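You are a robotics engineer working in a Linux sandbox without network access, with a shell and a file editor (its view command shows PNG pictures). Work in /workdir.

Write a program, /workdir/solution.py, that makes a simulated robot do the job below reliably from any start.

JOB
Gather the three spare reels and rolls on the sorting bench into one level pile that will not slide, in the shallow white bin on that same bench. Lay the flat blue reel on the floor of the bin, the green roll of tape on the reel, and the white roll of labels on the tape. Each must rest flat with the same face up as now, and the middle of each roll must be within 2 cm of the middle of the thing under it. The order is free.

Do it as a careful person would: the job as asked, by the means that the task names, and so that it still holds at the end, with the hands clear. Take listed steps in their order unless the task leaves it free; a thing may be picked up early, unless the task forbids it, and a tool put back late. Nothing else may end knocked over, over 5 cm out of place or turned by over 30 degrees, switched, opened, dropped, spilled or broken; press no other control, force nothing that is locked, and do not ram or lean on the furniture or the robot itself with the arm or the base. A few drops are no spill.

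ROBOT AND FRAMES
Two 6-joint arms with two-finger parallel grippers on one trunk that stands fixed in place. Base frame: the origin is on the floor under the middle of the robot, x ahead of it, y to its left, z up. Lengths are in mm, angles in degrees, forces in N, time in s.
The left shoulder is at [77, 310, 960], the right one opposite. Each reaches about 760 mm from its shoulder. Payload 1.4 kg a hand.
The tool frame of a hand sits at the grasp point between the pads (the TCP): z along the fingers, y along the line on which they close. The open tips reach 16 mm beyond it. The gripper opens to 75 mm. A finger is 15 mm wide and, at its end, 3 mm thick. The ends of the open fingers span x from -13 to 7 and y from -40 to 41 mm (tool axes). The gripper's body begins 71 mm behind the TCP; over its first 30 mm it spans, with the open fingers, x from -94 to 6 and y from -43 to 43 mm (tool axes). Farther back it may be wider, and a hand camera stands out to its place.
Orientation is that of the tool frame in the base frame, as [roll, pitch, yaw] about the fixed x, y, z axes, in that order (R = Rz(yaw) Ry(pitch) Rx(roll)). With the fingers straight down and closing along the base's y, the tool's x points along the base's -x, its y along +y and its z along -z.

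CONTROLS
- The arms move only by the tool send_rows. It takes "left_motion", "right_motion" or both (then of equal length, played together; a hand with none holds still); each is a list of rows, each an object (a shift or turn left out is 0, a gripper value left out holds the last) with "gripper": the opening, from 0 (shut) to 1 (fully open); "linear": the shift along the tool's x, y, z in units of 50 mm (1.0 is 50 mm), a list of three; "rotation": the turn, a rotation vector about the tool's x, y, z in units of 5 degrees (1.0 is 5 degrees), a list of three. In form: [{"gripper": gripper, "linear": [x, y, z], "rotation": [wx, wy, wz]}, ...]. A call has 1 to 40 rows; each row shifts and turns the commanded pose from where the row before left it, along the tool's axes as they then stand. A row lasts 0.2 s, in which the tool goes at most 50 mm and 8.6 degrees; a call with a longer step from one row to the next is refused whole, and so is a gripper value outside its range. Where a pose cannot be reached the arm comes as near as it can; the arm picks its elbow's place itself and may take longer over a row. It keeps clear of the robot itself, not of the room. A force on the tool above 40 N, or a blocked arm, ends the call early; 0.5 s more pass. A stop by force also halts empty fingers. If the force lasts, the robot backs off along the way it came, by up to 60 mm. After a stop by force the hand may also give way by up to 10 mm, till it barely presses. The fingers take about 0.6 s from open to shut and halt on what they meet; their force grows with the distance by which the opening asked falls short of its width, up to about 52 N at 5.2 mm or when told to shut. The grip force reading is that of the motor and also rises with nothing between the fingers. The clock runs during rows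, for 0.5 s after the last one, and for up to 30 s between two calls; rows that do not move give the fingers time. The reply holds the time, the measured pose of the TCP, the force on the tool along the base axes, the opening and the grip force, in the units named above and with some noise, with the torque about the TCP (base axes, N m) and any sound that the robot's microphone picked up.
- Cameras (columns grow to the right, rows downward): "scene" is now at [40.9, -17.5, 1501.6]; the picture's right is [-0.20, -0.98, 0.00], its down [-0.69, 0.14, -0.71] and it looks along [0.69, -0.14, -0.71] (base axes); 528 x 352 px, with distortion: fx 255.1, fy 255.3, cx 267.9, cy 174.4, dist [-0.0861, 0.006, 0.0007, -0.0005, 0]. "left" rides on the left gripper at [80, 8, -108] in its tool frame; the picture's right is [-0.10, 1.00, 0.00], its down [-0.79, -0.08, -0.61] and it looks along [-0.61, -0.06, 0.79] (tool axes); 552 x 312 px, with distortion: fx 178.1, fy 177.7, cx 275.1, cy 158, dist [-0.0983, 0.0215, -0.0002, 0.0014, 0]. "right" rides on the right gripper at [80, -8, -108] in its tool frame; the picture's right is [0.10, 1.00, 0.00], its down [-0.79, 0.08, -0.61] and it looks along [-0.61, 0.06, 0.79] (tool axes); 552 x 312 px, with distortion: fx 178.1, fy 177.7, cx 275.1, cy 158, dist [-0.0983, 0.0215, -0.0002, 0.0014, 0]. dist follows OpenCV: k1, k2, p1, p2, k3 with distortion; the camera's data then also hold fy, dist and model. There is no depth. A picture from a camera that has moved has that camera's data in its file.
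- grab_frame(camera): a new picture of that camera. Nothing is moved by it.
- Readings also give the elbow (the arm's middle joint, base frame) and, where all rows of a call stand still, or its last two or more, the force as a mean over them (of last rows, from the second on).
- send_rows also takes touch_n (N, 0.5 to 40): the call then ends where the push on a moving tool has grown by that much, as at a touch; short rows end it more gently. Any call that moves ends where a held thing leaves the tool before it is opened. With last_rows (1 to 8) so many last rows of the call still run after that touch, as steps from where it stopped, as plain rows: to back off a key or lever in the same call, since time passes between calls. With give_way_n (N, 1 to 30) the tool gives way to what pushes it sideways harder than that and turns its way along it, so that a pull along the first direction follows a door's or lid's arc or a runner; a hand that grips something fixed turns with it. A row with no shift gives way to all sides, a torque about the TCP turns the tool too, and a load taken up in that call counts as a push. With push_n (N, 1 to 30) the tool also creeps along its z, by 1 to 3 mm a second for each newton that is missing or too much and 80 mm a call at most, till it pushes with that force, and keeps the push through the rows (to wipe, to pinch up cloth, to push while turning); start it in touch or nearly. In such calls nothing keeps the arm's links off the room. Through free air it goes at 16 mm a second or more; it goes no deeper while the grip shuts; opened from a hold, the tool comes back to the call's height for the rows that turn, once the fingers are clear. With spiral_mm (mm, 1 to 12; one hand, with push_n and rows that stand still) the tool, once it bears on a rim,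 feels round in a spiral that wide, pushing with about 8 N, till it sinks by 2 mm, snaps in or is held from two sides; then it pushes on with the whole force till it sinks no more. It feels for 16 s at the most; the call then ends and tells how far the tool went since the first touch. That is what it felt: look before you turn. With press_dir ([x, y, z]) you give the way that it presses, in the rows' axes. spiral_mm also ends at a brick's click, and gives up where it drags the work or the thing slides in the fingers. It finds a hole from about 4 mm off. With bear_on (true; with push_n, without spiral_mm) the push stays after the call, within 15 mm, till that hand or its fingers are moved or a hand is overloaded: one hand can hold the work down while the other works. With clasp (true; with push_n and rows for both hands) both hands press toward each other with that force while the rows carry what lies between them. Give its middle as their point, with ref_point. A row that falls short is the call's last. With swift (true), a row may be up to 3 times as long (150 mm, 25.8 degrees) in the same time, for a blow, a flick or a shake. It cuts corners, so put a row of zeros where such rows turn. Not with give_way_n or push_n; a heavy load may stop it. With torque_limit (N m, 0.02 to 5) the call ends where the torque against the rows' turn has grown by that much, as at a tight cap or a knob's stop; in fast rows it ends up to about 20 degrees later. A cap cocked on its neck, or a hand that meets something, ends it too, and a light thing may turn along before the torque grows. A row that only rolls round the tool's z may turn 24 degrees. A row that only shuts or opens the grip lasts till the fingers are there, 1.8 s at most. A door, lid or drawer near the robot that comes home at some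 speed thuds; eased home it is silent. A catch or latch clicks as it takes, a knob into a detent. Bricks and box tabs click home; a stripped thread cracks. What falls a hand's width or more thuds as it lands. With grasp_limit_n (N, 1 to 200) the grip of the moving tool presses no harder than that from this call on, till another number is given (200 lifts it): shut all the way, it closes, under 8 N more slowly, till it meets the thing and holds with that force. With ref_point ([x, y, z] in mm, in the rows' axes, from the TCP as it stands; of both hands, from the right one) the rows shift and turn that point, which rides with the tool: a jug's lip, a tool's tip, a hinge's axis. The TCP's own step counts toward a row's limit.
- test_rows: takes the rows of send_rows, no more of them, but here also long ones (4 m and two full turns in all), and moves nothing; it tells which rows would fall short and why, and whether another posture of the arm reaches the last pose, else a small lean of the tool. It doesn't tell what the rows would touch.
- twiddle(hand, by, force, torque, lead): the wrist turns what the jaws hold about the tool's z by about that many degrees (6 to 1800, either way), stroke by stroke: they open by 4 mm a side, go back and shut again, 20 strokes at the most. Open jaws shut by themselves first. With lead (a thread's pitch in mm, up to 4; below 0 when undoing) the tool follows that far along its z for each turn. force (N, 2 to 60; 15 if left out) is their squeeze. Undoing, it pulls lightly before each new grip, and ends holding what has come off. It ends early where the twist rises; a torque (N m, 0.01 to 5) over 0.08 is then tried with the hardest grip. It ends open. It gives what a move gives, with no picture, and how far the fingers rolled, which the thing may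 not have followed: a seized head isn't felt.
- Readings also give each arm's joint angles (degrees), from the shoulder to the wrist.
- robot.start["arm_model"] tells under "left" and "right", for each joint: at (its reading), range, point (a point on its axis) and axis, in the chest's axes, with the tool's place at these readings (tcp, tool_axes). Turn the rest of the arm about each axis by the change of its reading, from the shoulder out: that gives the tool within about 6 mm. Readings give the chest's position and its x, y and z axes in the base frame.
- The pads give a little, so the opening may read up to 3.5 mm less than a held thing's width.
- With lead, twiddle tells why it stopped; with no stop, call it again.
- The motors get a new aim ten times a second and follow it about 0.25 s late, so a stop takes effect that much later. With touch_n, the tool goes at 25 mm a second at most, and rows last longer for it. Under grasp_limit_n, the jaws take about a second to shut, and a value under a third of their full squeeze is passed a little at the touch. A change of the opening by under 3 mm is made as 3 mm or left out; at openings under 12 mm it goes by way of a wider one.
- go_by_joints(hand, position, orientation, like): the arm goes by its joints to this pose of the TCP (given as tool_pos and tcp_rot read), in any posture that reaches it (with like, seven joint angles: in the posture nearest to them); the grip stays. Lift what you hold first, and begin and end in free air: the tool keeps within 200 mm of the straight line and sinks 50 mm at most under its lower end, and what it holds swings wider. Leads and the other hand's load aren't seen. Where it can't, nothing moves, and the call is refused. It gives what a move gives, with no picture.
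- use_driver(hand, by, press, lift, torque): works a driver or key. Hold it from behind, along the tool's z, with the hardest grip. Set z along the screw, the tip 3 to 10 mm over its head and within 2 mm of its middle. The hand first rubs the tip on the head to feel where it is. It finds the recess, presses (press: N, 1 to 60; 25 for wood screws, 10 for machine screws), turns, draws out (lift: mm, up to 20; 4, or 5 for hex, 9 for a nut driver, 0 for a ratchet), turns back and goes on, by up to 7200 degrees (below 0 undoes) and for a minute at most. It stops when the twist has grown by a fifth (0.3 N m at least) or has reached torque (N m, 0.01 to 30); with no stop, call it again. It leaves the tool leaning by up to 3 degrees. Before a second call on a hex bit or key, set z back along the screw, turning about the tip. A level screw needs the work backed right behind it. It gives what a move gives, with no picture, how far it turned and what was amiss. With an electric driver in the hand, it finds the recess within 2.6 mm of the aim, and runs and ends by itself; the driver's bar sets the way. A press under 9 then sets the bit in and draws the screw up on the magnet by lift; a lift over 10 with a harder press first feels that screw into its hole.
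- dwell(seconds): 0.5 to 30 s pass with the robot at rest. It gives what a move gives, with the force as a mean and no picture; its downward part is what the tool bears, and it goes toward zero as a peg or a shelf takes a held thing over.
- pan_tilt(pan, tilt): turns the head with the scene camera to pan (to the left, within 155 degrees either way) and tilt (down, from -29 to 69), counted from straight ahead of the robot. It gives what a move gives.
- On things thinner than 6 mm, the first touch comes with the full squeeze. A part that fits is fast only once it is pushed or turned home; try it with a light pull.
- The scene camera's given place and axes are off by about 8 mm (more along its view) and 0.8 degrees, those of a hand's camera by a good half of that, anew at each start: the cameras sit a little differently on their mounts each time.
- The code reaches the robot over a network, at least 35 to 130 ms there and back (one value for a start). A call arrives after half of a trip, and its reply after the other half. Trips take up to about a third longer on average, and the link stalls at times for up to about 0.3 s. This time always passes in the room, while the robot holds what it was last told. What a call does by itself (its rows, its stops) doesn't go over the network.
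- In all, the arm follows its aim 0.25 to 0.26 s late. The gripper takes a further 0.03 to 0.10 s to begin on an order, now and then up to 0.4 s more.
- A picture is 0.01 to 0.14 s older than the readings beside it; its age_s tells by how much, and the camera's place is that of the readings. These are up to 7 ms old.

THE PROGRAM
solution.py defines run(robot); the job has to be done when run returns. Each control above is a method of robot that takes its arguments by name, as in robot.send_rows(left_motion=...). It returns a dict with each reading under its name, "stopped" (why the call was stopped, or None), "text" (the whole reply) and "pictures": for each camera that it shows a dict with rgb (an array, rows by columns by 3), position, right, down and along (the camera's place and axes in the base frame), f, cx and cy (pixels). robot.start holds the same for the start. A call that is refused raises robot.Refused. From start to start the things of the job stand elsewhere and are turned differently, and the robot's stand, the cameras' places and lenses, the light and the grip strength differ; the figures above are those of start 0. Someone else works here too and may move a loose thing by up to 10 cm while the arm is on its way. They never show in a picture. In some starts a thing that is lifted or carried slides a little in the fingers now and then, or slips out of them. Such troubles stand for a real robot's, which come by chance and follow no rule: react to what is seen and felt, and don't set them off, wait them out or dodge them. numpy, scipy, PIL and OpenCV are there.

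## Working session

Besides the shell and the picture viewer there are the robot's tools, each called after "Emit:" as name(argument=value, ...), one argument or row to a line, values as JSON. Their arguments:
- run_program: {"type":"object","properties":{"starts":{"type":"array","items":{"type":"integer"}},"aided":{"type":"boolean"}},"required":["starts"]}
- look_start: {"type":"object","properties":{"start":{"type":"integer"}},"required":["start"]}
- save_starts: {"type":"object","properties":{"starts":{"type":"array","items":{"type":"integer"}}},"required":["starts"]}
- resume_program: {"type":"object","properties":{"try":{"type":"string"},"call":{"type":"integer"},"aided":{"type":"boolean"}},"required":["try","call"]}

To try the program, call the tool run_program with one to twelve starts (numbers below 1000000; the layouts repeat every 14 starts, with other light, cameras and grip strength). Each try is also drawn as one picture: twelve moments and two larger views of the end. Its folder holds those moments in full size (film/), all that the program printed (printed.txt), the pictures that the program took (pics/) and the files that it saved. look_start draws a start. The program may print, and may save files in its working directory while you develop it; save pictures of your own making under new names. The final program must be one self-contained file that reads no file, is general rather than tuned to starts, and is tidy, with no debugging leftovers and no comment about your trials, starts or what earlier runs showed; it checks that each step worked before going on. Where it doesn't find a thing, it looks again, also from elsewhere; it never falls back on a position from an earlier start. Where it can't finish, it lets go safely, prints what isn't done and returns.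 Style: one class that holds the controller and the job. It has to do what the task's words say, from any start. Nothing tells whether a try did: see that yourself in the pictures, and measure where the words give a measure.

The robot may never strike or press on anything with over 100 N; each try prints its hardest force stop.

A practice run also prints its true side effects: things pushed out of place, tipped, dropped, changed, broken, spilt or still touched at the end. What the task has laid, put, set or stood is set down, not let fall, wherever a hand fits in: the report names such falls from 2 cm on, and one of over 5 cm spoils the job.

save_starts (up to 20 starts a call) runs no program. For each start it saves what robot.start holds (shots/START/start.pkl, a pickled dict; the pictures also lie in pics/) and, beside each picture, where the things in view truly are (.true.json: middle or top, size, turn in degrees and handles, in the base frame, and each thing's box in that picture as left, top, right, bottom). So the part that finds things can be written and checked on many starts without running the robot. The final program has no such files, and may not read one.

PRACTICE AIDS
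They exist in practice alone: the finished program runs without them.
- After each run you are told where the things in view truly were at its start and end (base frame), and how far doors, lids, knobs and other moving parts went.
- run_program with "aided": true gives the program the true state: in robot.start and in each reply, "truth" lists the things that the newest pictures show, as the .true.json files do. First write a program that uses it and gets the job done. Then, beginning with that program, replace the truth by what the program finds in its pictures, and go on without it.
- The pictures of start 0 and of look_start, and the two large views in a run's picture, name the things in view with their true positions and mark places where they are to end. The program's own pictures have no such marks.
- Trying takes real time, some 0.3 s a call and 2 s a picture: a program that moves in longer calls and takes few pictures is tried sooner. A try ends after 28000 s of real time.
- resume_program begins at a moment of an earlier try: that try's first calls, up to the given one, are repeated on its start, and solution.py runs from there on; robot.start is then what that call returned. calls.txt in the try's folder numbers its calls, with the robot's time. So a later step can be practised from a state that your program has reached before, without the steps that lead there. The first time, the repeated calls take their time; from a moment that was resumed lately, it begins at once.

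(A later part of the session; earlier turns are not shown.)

Emit:
run_program(
  starts=[1036,1038,1039,1041,1042,1043,1044,1045,1046,1047,1049,1051],
)

```text
start 1036: the program ran to its end; ended at 178 s after 139 calls; force stops 0; side effects: none; picture: runs/024_start1036/film.png
truly, at the start (base frame, mm): terminal reel middle [592.0, 223.0, 831.0], turned -177.0 degrees; parts bin middle [630.0, -104.0, 845.0], turned 89.0 degrees; insulating tape middle [411.0, -25.0, 829.0], turned 152.0 degrees; label roll middle [601.0, -285.0, 842.0], turned -18.0 degrees; pinion motor middle [538.0, 446.0, 841.0], turned 158.0 degrees; pinion motor middle [542.0, 493.0, 841.0], turned 64.0 degrees; pinion motor middle [542.0, 402.0, 841.0], turned 57.0 degrees; pinion motor middle [543.0, 354.0, 841.0], turned 27.0 degrees; pinion motor middle [538.0, 309.0, 841.0], turned 166.0 degrees; pinion motor middle [588.0, 446.0, 841.0], turned 46.0 degrees; pinion motor middle [589.0, 490.0, 841.0], turned -58.0 degrees; pinion motor middle [586.0, 401.0, 841.0], turned 131.0 degrees; pinion motor middle [587.0, 355.0, 841.0], turned 96.0 degrees; pinion motor middle [589.0, 308.0, 841.0], turned 27.0 degrees; parts tray middle [610.0, 400.0, 828.0], turned -90.0 degrees; pinion motor middle [633.0, 448.0, 841.0], turned 117.0 degrees
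truly, at the end (base frame, mm): terminal reel middle [628.0, -104.0, 835.0], turned 129.0 degrees; parts bin middle [630.0, -104.0, 845.0], turned 89.0 degrees; insulating tape middle [630.0, -105.0, 855.0], turned 133.0 degrees; label roll middle [633.0, -102.0, 887.0], turned -1.0 degrees
Trouble: the blue reel is not where it was.
The pile is in the white bin.

start 1038: the program ran to its end; ended at 159 s after 129 calls; force stops 0; side effects: none; picture: runs/024_start1038/film.png
truly, at the start (base frame, mm): terminal reel middle [591.0, 182.0, 831.0], turned 53.0 degrees; parts bin middle [542.0, -112.0, 845.0], turned 174.0 degrees; insulating tape middle [366.0, 207.0, 829.0], turned -92.0 degrees; label roll middle [632.0, -273.0, 842.0], turned -91.0 degrees; pinion motor middle [488.0, 309.0, 841.0], turned 166.0 degrees; pinion motor middle [493.0, 354.0, 841.0], turned 27.0 degrees; pinion motor middle [539.0, 308.0, 841.0], turned 27.0 degrees; pinion motor middle [492.0, 402.0, 841.0], turned 57.0 degrees; pinion motor middle [537.0, 355.0, 841.0], turned 96.0 degrees; pinion motor middle [582.0, 307.0, 841.0], turned -103.0 degrees; pinion motor middle [536.0, 401.0, 841.0], turned 131.0 degrees; pinion motor middle [488.0, 446.0, 841.0], turned 158.0 degrees; pinion motor middle [583.0, 353.0, 841.0], turned -122.0 degrees; parts tray middle [560.0, 400.0, 828.0], turned -90.0 degrees; pinion motor middle [628.0, 306.0, 841.0], turned -103.0 degrees; pinion motor middle [538.0, 446.0, 841.0], turned 46.0 degrees
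truly, at the end (base frame, mm): terminal reel middle [541.0, -117.0, 835.0], turned 39.0 degrees; parts bin middle [542.0, -112.0, 845.0], turned 173.0 degrees; insulating tape middle [542.0, -116.0, 855.0], turned -116.0 degrees; label roll middle [541.0, -116.0, 887.0], turned -73.0 degrees; pinion motor middle [492.0, 493.0, 841.0], turned 64.0 degrees; pinion motor middle [488.0, 446.0, 841.0], turned 158.0 degrees; pinion motor middle [492.0, 402.0, 841.0], turned 57.0 degrees; pinion motor middle [539.0, 490.0, 841.0], turned -58.0 degrees; pinion motor middle [493.0, 354.0, 841.0], turned 27.0 degrees; pinion motor middle [538.0, 446.0, 841.0], turned 46.0 degrees
The pile is in the white bin.

start 1039: the program ran to its end; ended at 141 s after 116 calls; force stops 0; side effects: none; picture: runs/024_start1039/film.png
truly, at the start (base frame, mm): terminal reel middle [488.0, -4.0, 831.0], turned -117.0 degrees; parts bin middle [581.0, -182.0, 845.0], turned -99.0 degrees; insulating tape middle [438.0, -113.0, 829.0], turned 101.0 degrees; label roll middle [410.0, -402.0, 842.0], turned 126.0 degrees; pinion motor middle [543.0, 304.0, 841.0], turned 27.0 degrees; pinion motor middle [538.0, 259.0, 841.0], turned 166.0 degrees; pinion motor middle [542.0, 352.0, 841.0], turned 57.0 degrees; pinion motor middle [538.0, 396.0, 841.0], turned 158.0 degrees; pinion motor middle [542.0, 443.0, 841.0], turned 64.0 degrees; pinion motor middle [587.0, 305.0, 841.0], turned 96.0 degrees; pinion motor middle [586.0, 351.0, 841.0], turned 131.0 degrees; pinion motor middle [589.0, 258.0, 841.0], turned 27.0 degrees; pinion motor middle [588.0, 396.0, 841.0], turned 46.0 degrees; pinion motor middle [589.0, 440.0, 841.0], turned -58.0 degrees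; parts tray middle [610.0, 350.0, 828.0], turned -90.0 degrees; pinion motor middle [633.0, 303.0, 841.0], turned -122.0 degrees
truly, at the end (base frame, mm): terminal reel middle [581.0, -183.0, 835.0], turned -114.0 degrees; parts bin middle [581.0, -182.0, 845.0], turned -99.0 degrees; insulating tape middle [579.0, -183.0, 855.0], turned 88.0 degrees; label roll middle [576.0, -181.0, 887.0], turned 151.0 degrees
Trouble: the blue reel slipped out of the fingers.
The pile is in the white bin.

start 1041: the program ran to its end; ended at 181 s after 137 calls; force stops 0; side effects: none; picture: runs/024_start1041/film.png
truly, at the start (base frame, mm): terminal reel middle [572.0, 94.0, 831.0], turned 153.0 degrees; parts bin middle [439.0, -76.0, 845.0], turned -158.0 degrees; insulating tape middle [409.0, 255.0, 829.0], turned 109.0 degrees; label roll middle [357.0, -270.0, 842.0], turned -152.0 degrees; pinion motor middle [488.0, 359.0, 841.0], turned 166.0 degrees; pinion motor middle [493.0, 404.0, 841.0], turned 27.0 degrees; pinion motor middle [539.0, 358.0, 841.0], turned 27.0 degrees; pinion motor middle [537.0, 405.0, 841.0], turned 96.0 degrees; pinion motor middle [492.0, 452.0, 841.0], turned 57.0 degrees; pinion motor middle [582.0, 357.0, 841.0], turned -103.0 degrees; pinion motor middle [536.0, 451.0, 841.0], turned 131.0 degrees; pinion motor middle [583.0, 403.0, 841.0], turned -122.0 degrees; pinion motor middle [488.0, 496.0, 841.0], turned 158.0 degrees; pinion motor middle [628.0, 356.0, 841.0], turned -103.0 degrees; parts tray middle [560.0, 450.0, 828.0], turned -90.0 degrees
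truly, at the end (base frame, mm): terminal reel middle [434.0, -74.0, 835.0], turned 135.0 degrees; parts bin middle [439.0, -76.0, 845.0], turned -158.0 degrees; insulating tape middle [433.0, -77.0, 855.0], turned 70.0 degrees; label roll middle [429.0, -78.0, 887.0], turned -122.0 degrees; pinion motor middle [492.0, 543.0, 841.0], turned 64.0 degrees; pinion motor middle [488.0, 496.0, 841.0], turned 158.0 degrees; pinion motor middle [492.0, 452.0, 841.0], turned 57.0 degrees; pinion motor middle [493.0, 404.0, 841.0], turned 27.0 degrees; pinion motor middle [539.0, 540.0, 841.0], turned -58.0 degrees; pinion motor middle [538.0, 496.0, 841.0], turned 46.0 degrees
Trouble: the blue reel slipped out of the fingers.
Trouble: the white label roll slipped out of the fingers.
The pile is in the white bin.

start 1042: the program ran to its end; ended at 134 s after 103 calls; force stops 0; side effects: none; picture: runs/024_start1042/film.png
truly, at the start (base frame, mm): terminal reel middle [554.0, 192.0, 831.0], turned -55.0 degrees; parts bin middle [512.0, -42.0, 845.0], turned 86.0 degrees; insulating tape middle [439.0, 234.0, 829.0], turned 50.0 degrees; label roll middle [501.0, -193.0, 842.0], turned -85.0 degrees; pinion motor middle [538.0, 459.0, 841.0], turned 166.0 degrees; pinion motor middle [543.0, 504.0, 841.0], turned 27.0 degrees; pinion motor middle [589.0, 458.0, 841.0], turned 27.0 degrees; pinion motor middle [587.0, 505.0, 841.0], turned 96.0 degrees; pinion motor middle [632.0, 457.0, 841.0], turned -103.0 degrees; pinion motor middle [542.0, 552.0, 841.0], turned 57.0 degrees
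truly, at the end (base frame, mm): terminal reel middle [509.0, -39.0, 835.0], turned -64.0 degrees; parts bin middle [512.0, -42.0, 845.0], turned 86.0 degrees; insulating tape middle [512.0, -43.0, 855.0], turned 23.0 degrees; label roll middle [509.0, -41.0, 887.0], turned 20.0 degrees; pinion motor middle [538.0, 596.0, 841.0], turned 158.0 degrees; pinion motor middle [542.0, 552.0, 841.0], turned 57.0 degrees; pinion motor middle [543.0, 504.0, 841.0], turned 27.0 degrees; pinion motor middle [542.0, 643.0, 841.0], turned 64.0 degrees; pinion motor middle [538.0, 459.0, 841.0], turned 166.0 degrees
The pile is in the white bin.

start 1043: the program ran to its end; ended at 142 s after 104 calls; force stops 0; side effects: none; picture: runs/024_start1043/film.png
truly, at the start (base frame, mm): terminal reel middle [637.0, 141.0, 831.0], turned -173.0 degrees; parts bin middle [522.0, -117.0, 845.0], turned 170.0 degrees; insulating tape middle [406.0, 42.0, 829.0], turned 91.0 degrees; label roll middle [450.0, -262.0, 842.0], turned 101.0 degrees; pinion motor middle [542.0, 452.0, 841.0], turned 57.0 degrees; pinion motor middle [538.0, 496.0, 841.0], turned 158.0 degrees; pinion motor middle [543.0, 404.0, 841.0], turned 27.0 degrees; pinion motor middle [538.0, 359.0, 841.0], turned 166.0 degrees; pinion motor middle [542.0, 543.0, 841.0], turned 64.0 degrees; pinion motor middle [586.0, 451.0, 841.0], turned 131.0 degrees; pinion motor middle [587.0, 405.0, 841.0], turned 96.0 degrees; pinion motor middle [588.0, 496.0, 841.0], turned 46.0 degrees; pinion motor middle [589.0, 358.0, 841.0], turned 27.0 degrees; pinion motor middle [589.0, 540.0, 841.0], turned -58.0 degrees; parts tray middle [610.0, 450.0, 828.0], turned -90.0 degrees; pinion motor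 middle [634.0, 451.0, 841.0], turned 80.0 degrees
truly, at the end (base frame, mm): terminal reel middle [515.0, -117.0, 835.0], turned -168.0 degrees; parts bin middle [522.0, -117.0, 845.0], turned 170.0 degrees; insulating tape middle [514.0, -118.0, 855.0], turned 82.0 degrees; label roll middle [508.0, -121.0, 887.0], turned 117.0 degrees; pinion motor middle [542.0, 543.0, 841.0], turned 64.0 degrees; pinion motor middle [538.0, 496.0, 841.0], turned 158.0 degrees; pinion motor middle [542.0, 452.0, 841.0], turned 57.0 degrees
Trouble: the blue reel is not where it was.
The pile is in the white bin.

start 1044: the program ran to its end; ended at 141 s after 103 calls; force stops 0; side effects: none; picture: runs/024_start1044/film.png
truly, at the start (base frame, mm): terminal reel middle [531.0, 89.0, 831.0], turned -37.0 degrees; parts bin middle [465.0, -74.0, 845.0], turned -159.0 degrees; insulating tape middle [366.0, 188.0, 829.0], turned -10.0 degrees; label roll middle [536.0, -320.0, 842.0], turned 144.0 degrees; pinion motor middle [438.0, 259.0, 841.0], turned 166.0 degrees; pinion motor middle [443.0, 304.0, 841.0], turned 27.0 degrees; pinion motor middle [489.0, 258.0, 841.0], turned 27.0 degrees; pinion motor middle [487.0, 305.0, 841.0], turned 96.0 degrees; pinion motor middle [442.0, 352.0, 841.0], turned 57.0 degrees; pinion motor middle [532.0, 257.0, 841.0], turned -103.0 degrees; pinion motor middle [486.0, 351.0, 841.0], turned 131.0 degrees; pinion motor middle [533.0, 303.0, 841.0], turned -122.0 degrees; pinion motor middle [438.0, 396.0, 841.0], turned 158.0 degrees; parts tray middle [510.0, 350.0, 828.0], turned -90.0 degrees; pinion motor middle [534.0, 351.0, 841.0], turned 80.0 degrees; pinion motor middle [488.0, 396.0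, 841.0], turned 46.0 degrees
truly, at the end (base frame, mm): terminal reel middle [468.0, -73.0, 835.0], turned -55.0 degrees; parts bin middle [465.0, -74.0, 845.0], turned -159.0 degrees; insulating tape middle [470.0, -76.0, 855.0], turned -38.0 degrees; label roll middle [470.0, -75.0, 887.0], turned -155.0 degrees; pinion motor middle [442.0, 443.0, 841.0], turned 64.0 degrees; pinion motor middle [438.0, 396.0, 841.0], turned 158.0 degrees; sealed motor can carton middle [530.0, -650.0, 885.0], turned -92.0 degrees; pinion motor middle [442.0, 352.0, 841.0], turned 57.0 degrees; pinion motor middle [489.0, 440.0, 841.0], turned -58.0 degrees; pinion motor middle [488.0, 396.0, 841.0], turned 46.0 degrees
Trouble: the green tape has moved.
The pile is in the white bin.

start 1045: the program ran to its end; ended at 248 s after 203 calls; force stops 0; side effects: none; picture: runs/024_start1045/film.png
truly, at the start (base frame, mm): terminal reel middle [542.0, 120.0, 831.0], turned 22.0 degrees; parts bin middle [540.0, -163.0, 845.0], turned -84.0 degrees; insulating tape middle [500.0, 6.0, 829.0], turned -11.0 degrees; label roll middle [396.0, -167.0, 842.0], turned 93.0 degrees; pinion motor middle [538.0, 446.0, 841.0], turned 158.0 degrees; pinion motor middle [542.0, 402.0, 841.0], turned 57.0 degrees; pinion motor middle [542.0, 493.0, 841.0], turned 64.0 degrees; pinion motor middle [543.0, 354.0, 841.0], turned 27.0 degrees; pinion motor middle [538.0, 309.0, 841.0], turned 166.0 degrees; pinion motor middle [588.0, 446.0, 841.0], turned 46.0 degrees; pinion motor middle [586.0, 401.0, 841.0], turned 131.0 degrees; pinion motor middle [589.0, 490.0, 841.0], turned -58.0 degrees; pinion motor middle [587.0, 355.0, 841.0], turned 96.0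 degrees; pinion motor middle [589.0, 308.0, 841.0], turned 27.0 degrees; parts tray middle [610.0, 400.0, 828.0], turned -90.0 degrees; pinion motor middle [633.0, 448.0, 841.0], turned 117.0 degrees
truly, at the end (base frame, mm): terminal reel middle [539.0, -166.0, 835.0], turned -32.0 degrees; parts bin middle [540.0, -163.0, 845.0], turned -84.0 degrees; insulating tape middle [541.0, -167.0, 855.0], turned -59.0 degrees; label roll middle [536.0, -168.0, 887.0], turned 94.0 degrees; pinion motor middle [542.0, 493.0, 841.0], turned 64.0 degrees; pinion motor middle [538.0, 446.0, 841.0], turned 158.0 degrees
Trouble: the blue reel is not where it was.
Trouble: the white label roll slipped out of the fingers.
The pile is in the white bin.

start 1046: the program ran to its end; ended at 231 s after 111 calls; force stops 0; side effects: none; picture: runs/024_start1046/film.png
truly, at the start (base frame, mm): terminal reel middle [479.0, 254.0, 831.0], turned -173.0 degrees; parts bin middle [410.0, 36.0, 845.0], turned -91.0 degrees; insulating tape middle [361.0, 254.0, 829.0], turned 153.0 degrees; label roll middle [519.0, -236.0, 842.0], turned 119.0 degrees; pinion motor middle [488.0, 359.0, 841.0], turned 166.0 degrees; pinion motor middle [493.0, 404.0, 841.0], turned 27.0 degrees; pinion motor middle [539.0, 358.0, 841.0], turned 27.0 degrees; pinion motor middle [492.0, 452.0, 841.0], turned 57.0 degrees; pinion motor middle [582.0, 357.0, 841.0], turned -103.0 degrees; pinion motor middle [536.0, 451.0, 841.0], turned 131.0 degrees; pinion motor middle [488.0, 496.0, 841.0], turned 158.0 degrees; pinion motor middle [583.0, 403.0, 841.0], turned -122.0 degrees; sealed motor can carton middle [580.0, -550.0, 885.0], turned -92.0 degrees; parts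 tray middle [560.0, 450.0, 828.0], turned -90.0 degrees; pinion motor middle [628.0, 356.0, 841.0], turned -103.0 degrees; pinion motor middle [538.0, 496.0, 841.0], turned 46.0 degrees
truly, at the end (base frame, mm): terminal reel middle [472.0, 122.0, 881.0], turned 156.0 degrees; parts bin middle [410.0, 36.0, 845.0], turned -91.0 degrees; insulating tape middle [361.0, 254.0, 829.0], turned 153.0 degrees; label roll middle [519.0, -236.0, 842.0], turned 119.0 degrees; pinion motor middle [492.0, 543.0, 841.0], turned 64.0 degrees; pinion motor middle [488.0, 496.0, 841.0], turned 158.0 degrees; pinion motor middle [492.0, 452.0, 841.0], turned 57.0 degrees; pinion motor middle [493.0, 404.0, 841.0], turned 27.0 degrees; pinion motor middle [488.0, 359.0, 841.0], turned 166.0 degrees; pinion motor middle [539.0, 540.0, 841.0], turned -58.0 degrees; pinion motor middle [538.0, 496.0, 841.0], turned 46.0 degrees; pinion motor middle [536.0, 451.0, 841.0], turned 131.0 degrees; pinion motor middle [537.0, 405.0, 841.0], turned 96.0 degrees; sealed motor can carton middle [580.0, -550.0, 885.0], turned -92.0 degrees
Trouble: the blue reel is not where it was.
Trouble: the blue reel slipped out of the fingers.
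Trouble: the blue reel slipped out of the fingers.
Trouble: the blue reel is not where it was.
Trouble: the blue reel is not where it was.
Trouble: the blue reel is not where it was.
Trouble: the blue reel is not where it was.
Trouble: the blue reel is not where it was.
Trouble: the blue reel is not where it was.
Trouble: the blue reel is not where it was.
Trouble: the blue reel is not where it was.
Trouble: the blue reel is not where it was.
Not piled in the white bin: blue reel, green tape, white label roll.

start 1047: the program ran to its end; ended at 168 s after 117 calls; force stops 0; side effects: none; picture: runs/024_start1047/film.png
truly, at the start (base frame, mm): terminal reel middle [606.0, 63.0, 831.0], turned 139.0 degrees; parts bin middle [444.0, -121.0, 845.0], turned -18.0 degrees; insulating tape middle [382.0, 40.0, 829.0], turned -158.0 degrees; label roll middle [624.0, -333.0, 842.0], turned 59.0 degrees; pinion motor middle [488.0, 446.0, 841.0], turned 158.0 degrees; pinion motor middle [492.0, 402.0, 841.0], turned 57.0 degrees; pinion motor middle [492.0, 493.0, 841.0], turned 64.0 degrees; pinion motor middle [493.0, 354.0, 841.0], turned 27.0 degrees; pinion motor middle [488.0, 309.0, 841.0], turned 166.0 degrees; pinion motor middle [538.0, 446.0, 841.0], turned 46.0 degrees; pinion motor middle [536.0, 401.0, 841.0], turned 131.0 degrees; pinion motor middle [539.0, 490.0, 841.0], turned -58.0 degrees; pinion motor middle [537.0, 355.0, 841.0], turned 96.0 degrees; pinion motor middle [539.0, 308.0, 841.0], turned 27.0 degrees; parts tray middle [560.0, 400.0, 828.0], turned -90.0 degrees; pinion motor middle [583.0, 448.0, 841.0], turned 117.0 degrees
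truly, at the end (base frame, mm): terminal reel middle [439.0, -125.0, 835.0], turned -161.0 degrees; parts bin middle [444.0, -121.0, 845.0], turned -18.0 degrees; insulating tape middle [435.0, -125.0, 855.0], turned 165.0 degrees; label roll middle [435.0, -122.0, 887.0], turned 132.0 degrees; pinion motor middle [492.0, 493.0, 841.0], turned 64.0 degrees; pinion motor middle [488.0, 446.0, 841.0], turned 158.0 degrees; pinion motor middle [492.0, 402.0, 841.0], turned 57.0 degrees; pinion motor middle [539.0, 490.0, 841.0], turned -58.0 degrees; pinion motor middle [493.0, 354.0, 841.0], turned 27.0 degrees; pinion motor middle [538.0, 446.0, 841.0], turned 46.0 degrees
Trouble: the blue reel is not where it was.
The pile is in the white bin.

start 1049: the program ran to its end; ended at 224 s after 184 calls; force stops 0; side effects: none; picture: runs/024_start1049/film.png
truly, at the start (base frame, mm): terminal reel middle [560.0, 200.0, 831.0], turned -111.0 degrees; parts bin middle [646.0, -60.0, 845.0], turned 91.0 degrees; insulating tape middle [513.0, -31.0, 829.0], turned -50.0 degrees; label roll middle [661.0, -332.0, 842.0], turned -71.0 degrees; pinion motor middle [538.0, 446.0, 841.0], turned 158.0 degrees; pinion motor middle [542.0, 493.0, 841.0], turned 64.0 degrees; pinion motor middle [542.0, 402.0, 841.0], turned 57.0 degrees; pinion motor middle [543.0, 354.0, 841.0], turned 27.0 degrees; pinion motor middle [538.0, 309.0, 841.0], turned 166.0 degrees; pinion motor middle [588.0, 446.0, 841.0], turned 46.0 degrees; pinion motor middle [589.0, 490.0, 841.0], turned -58.0 degrees; pinion motor middle [586.0, 401.0, 841.0], turned 131.0 degrees; pinion motor middle [587.0, 355.0, 841.0], turned 96.0 degrees; pinion motor middle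 [589.0, 308.0, 841.0], turned 27.0 degrees; parts tray middle [610.0, 400.0, 828.0], turned -90.0 degrees; pinion motor middle [633.0, 448.0, 841.0], turned 117.0 degrees
truly, at the end (base frame, mm): terminal reel middle [645.0, -63.0, 835.0], turned -163.0 degrees; parts bin middle [646.0, -60.0, 845.0], turned 91.0 degrees; insulating tape middle [652.0, -61.0, 855.0], turned -57.0 degrees; label roll middle [654.0, -60.0, 887.0], turned -2.0 degrees
Trouble: the blue reel is not where it was.
The pile is in the white bin.

start 1051: the program ran to its end; ended at 176 s after 126 calls; force stops 0; side effects: none; picture: runs/024_start1051/film.png
truly, at the start (base frame, mm): terminal reel middle [739.0, 194.0, 831.0], turned 111.0 degrees; parts bin middle [510.0, -44.0, 845.0], turned 14.0 degrees; insulating tape middle [480.0, 179.0, 829.0], turned 87.0 degrees; pinion motor middle [488.0, 309.0, 841.0], turned 166.0 degrees; pinion motor middle [493.0, 354.0, 841.0], turned 27.0 degrees; pinion motor middle [539.0, 308.0, 841.0], turned 27.0 degrees; pinion motor middle [537.0, 355.0, 841.0], turned 96.0 degrees; pinion motor middle [492.0, 402.0, 841.0], turned 57.0 degrees; pinion motor middle [582.0, 307.0, 841.0], turned -103.0 degrees
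truly, at the end (base frame, mm): terminal reel middle [503.0, -45.0, 835.0], turned 44.0 degrees; parts bin middle [510.0, -44.0, 845.0], turned 14.0 degrees; insulating tape middle [507.0, -49.0, 855.0], turned 66.0 degrees; label roll middle [504.0, -53.0, 887.0], turned -105.0 degrees; pinion motor middle [492.0, 493.0, 841.0], turned 64.0 degrees; pinion motor middle [488.0, 446.0, 841.0], turned 158.0 degrees; pinion motor middle [492.0, 402.0, 841.0], turned 57.0 degrees
Trouble: the green tape is not where it was.
Trouble: the white label roll slipped out of the fingers.
The pile is in the white bin.
```

View /workdir/runs/024_start1046/film.png

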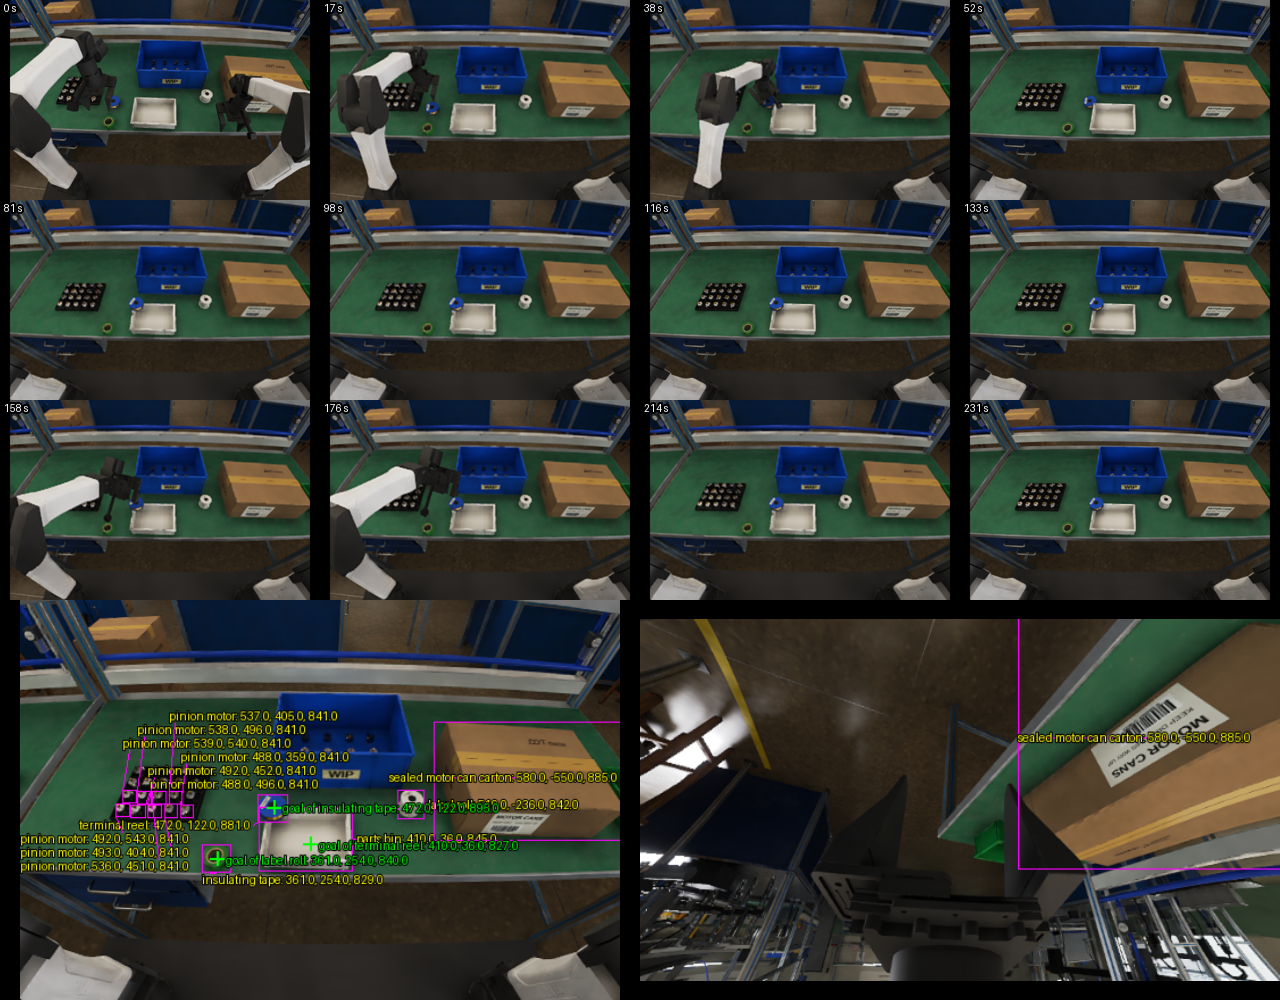

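```bash
cd /workdir; head -75 runs/024_start1046/calls.txt | cut -c1-150; ls runs/024_start1046/pics | grep png | tr '\n' ' '
```

```text
1 4.6 s send_rows
2 6.8 s send_rows
3 10.5 s send_rows
4 11.6 s pan_tilt
5 11.7 s grab_frame
6 16.7 s send_rows
7 16.7 s grab_frame
8 18.0 s send_rows
9 18.1 s grab_frame
10 20.4 s send_rows
11 23.9 s send_rows
12 25.0 s pan_tilt
13 25.1 s grab_frame
14 32.0 s send_rows
15 32.1 s grab_frame
16 33.5 s send_rows
17 33.5 s grab_frame
18 34.5 s send_rows
19 34.6 s grab_frame
20 35.8 s send_rows
21 36.8 s send_rows
22 36.9 s grab_frame
23 38.1 s send_rows
24 38.2 s grab_frame
25 39.4 s send_rows
26 41.3 s send_rows
27 42.7 s send_rows
28 44.9 s send_rows
29 50.7 s send_rows
30 51.8 s pan_tilt
31 51.8 s grab_frame
32 59.6 s send_rows
33 59.7 s grab_frame
34 61.1 s send_rows
35 61.2 s grab_frame
36 62.4 s send_rows
37 62.5 s grab_frame
38 63.7 s send_rows
39 63.8 s grab_frame
40 65.0 s send_rows
41 65.9 s send_rows
42 66.0 s grab_frame
43 67.4 s send_rows
44 69.0 s send_rows
45 71.7 s send_rows
46 73.1 s send_rows
47 75.1 s send_rows
48 80.9 s send_rows
49 82.0 s pan_tilt
50 82.0 s grab_frame
51 90.4 s send_rows
52 90.5 s grab_frame
53 92.0 s send_rows
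54 93.0 s send_rows
55 97.7 s send_rows
56 98.8 s pan_tilt
57 98.9 s grab_frame
58 107.4 s send_rows
59 107.5 s grab_frame
60 109.0 s send_rows
61 109.9 s send_rows
62 114.7 s send_rows
63 115.8 s pan_tilt
64 115.8 s grab_frame
65 124.2 s send_rows
66 124.3 s grab_frame
67 125.8 s send_rows
68 126.9 s send_rows
69 131.6 s send_rows
70 132.7 s pan_tilt
71 132.8 s grab_frame
72 140.8 s send_rows
73 140.9 s grab_frame
74 142.4 s send_rows
75 143.4 s send_rows
000_left.png 000_right.png 000_scene.png 006_scene.png 008_left.png 011_left.png 016_scene.png 019_left.png 021_left.png 023_left.png 026_left.png 029_left.png 038_scene.png 041_left.png 043_left.png 045_left.png 047_left.png 051_left.png 061_scene.png 064_left.png 070_scene.png 073_left.png 079_scene.png 082_left.png 088_scene.png 091_left.png 097_scene.png 100_left.png 106_scene.png 108_left.png 114_scene.png 116_left.png 122_scene.png 124_left.png 130_scene.png 132_left.png 
```

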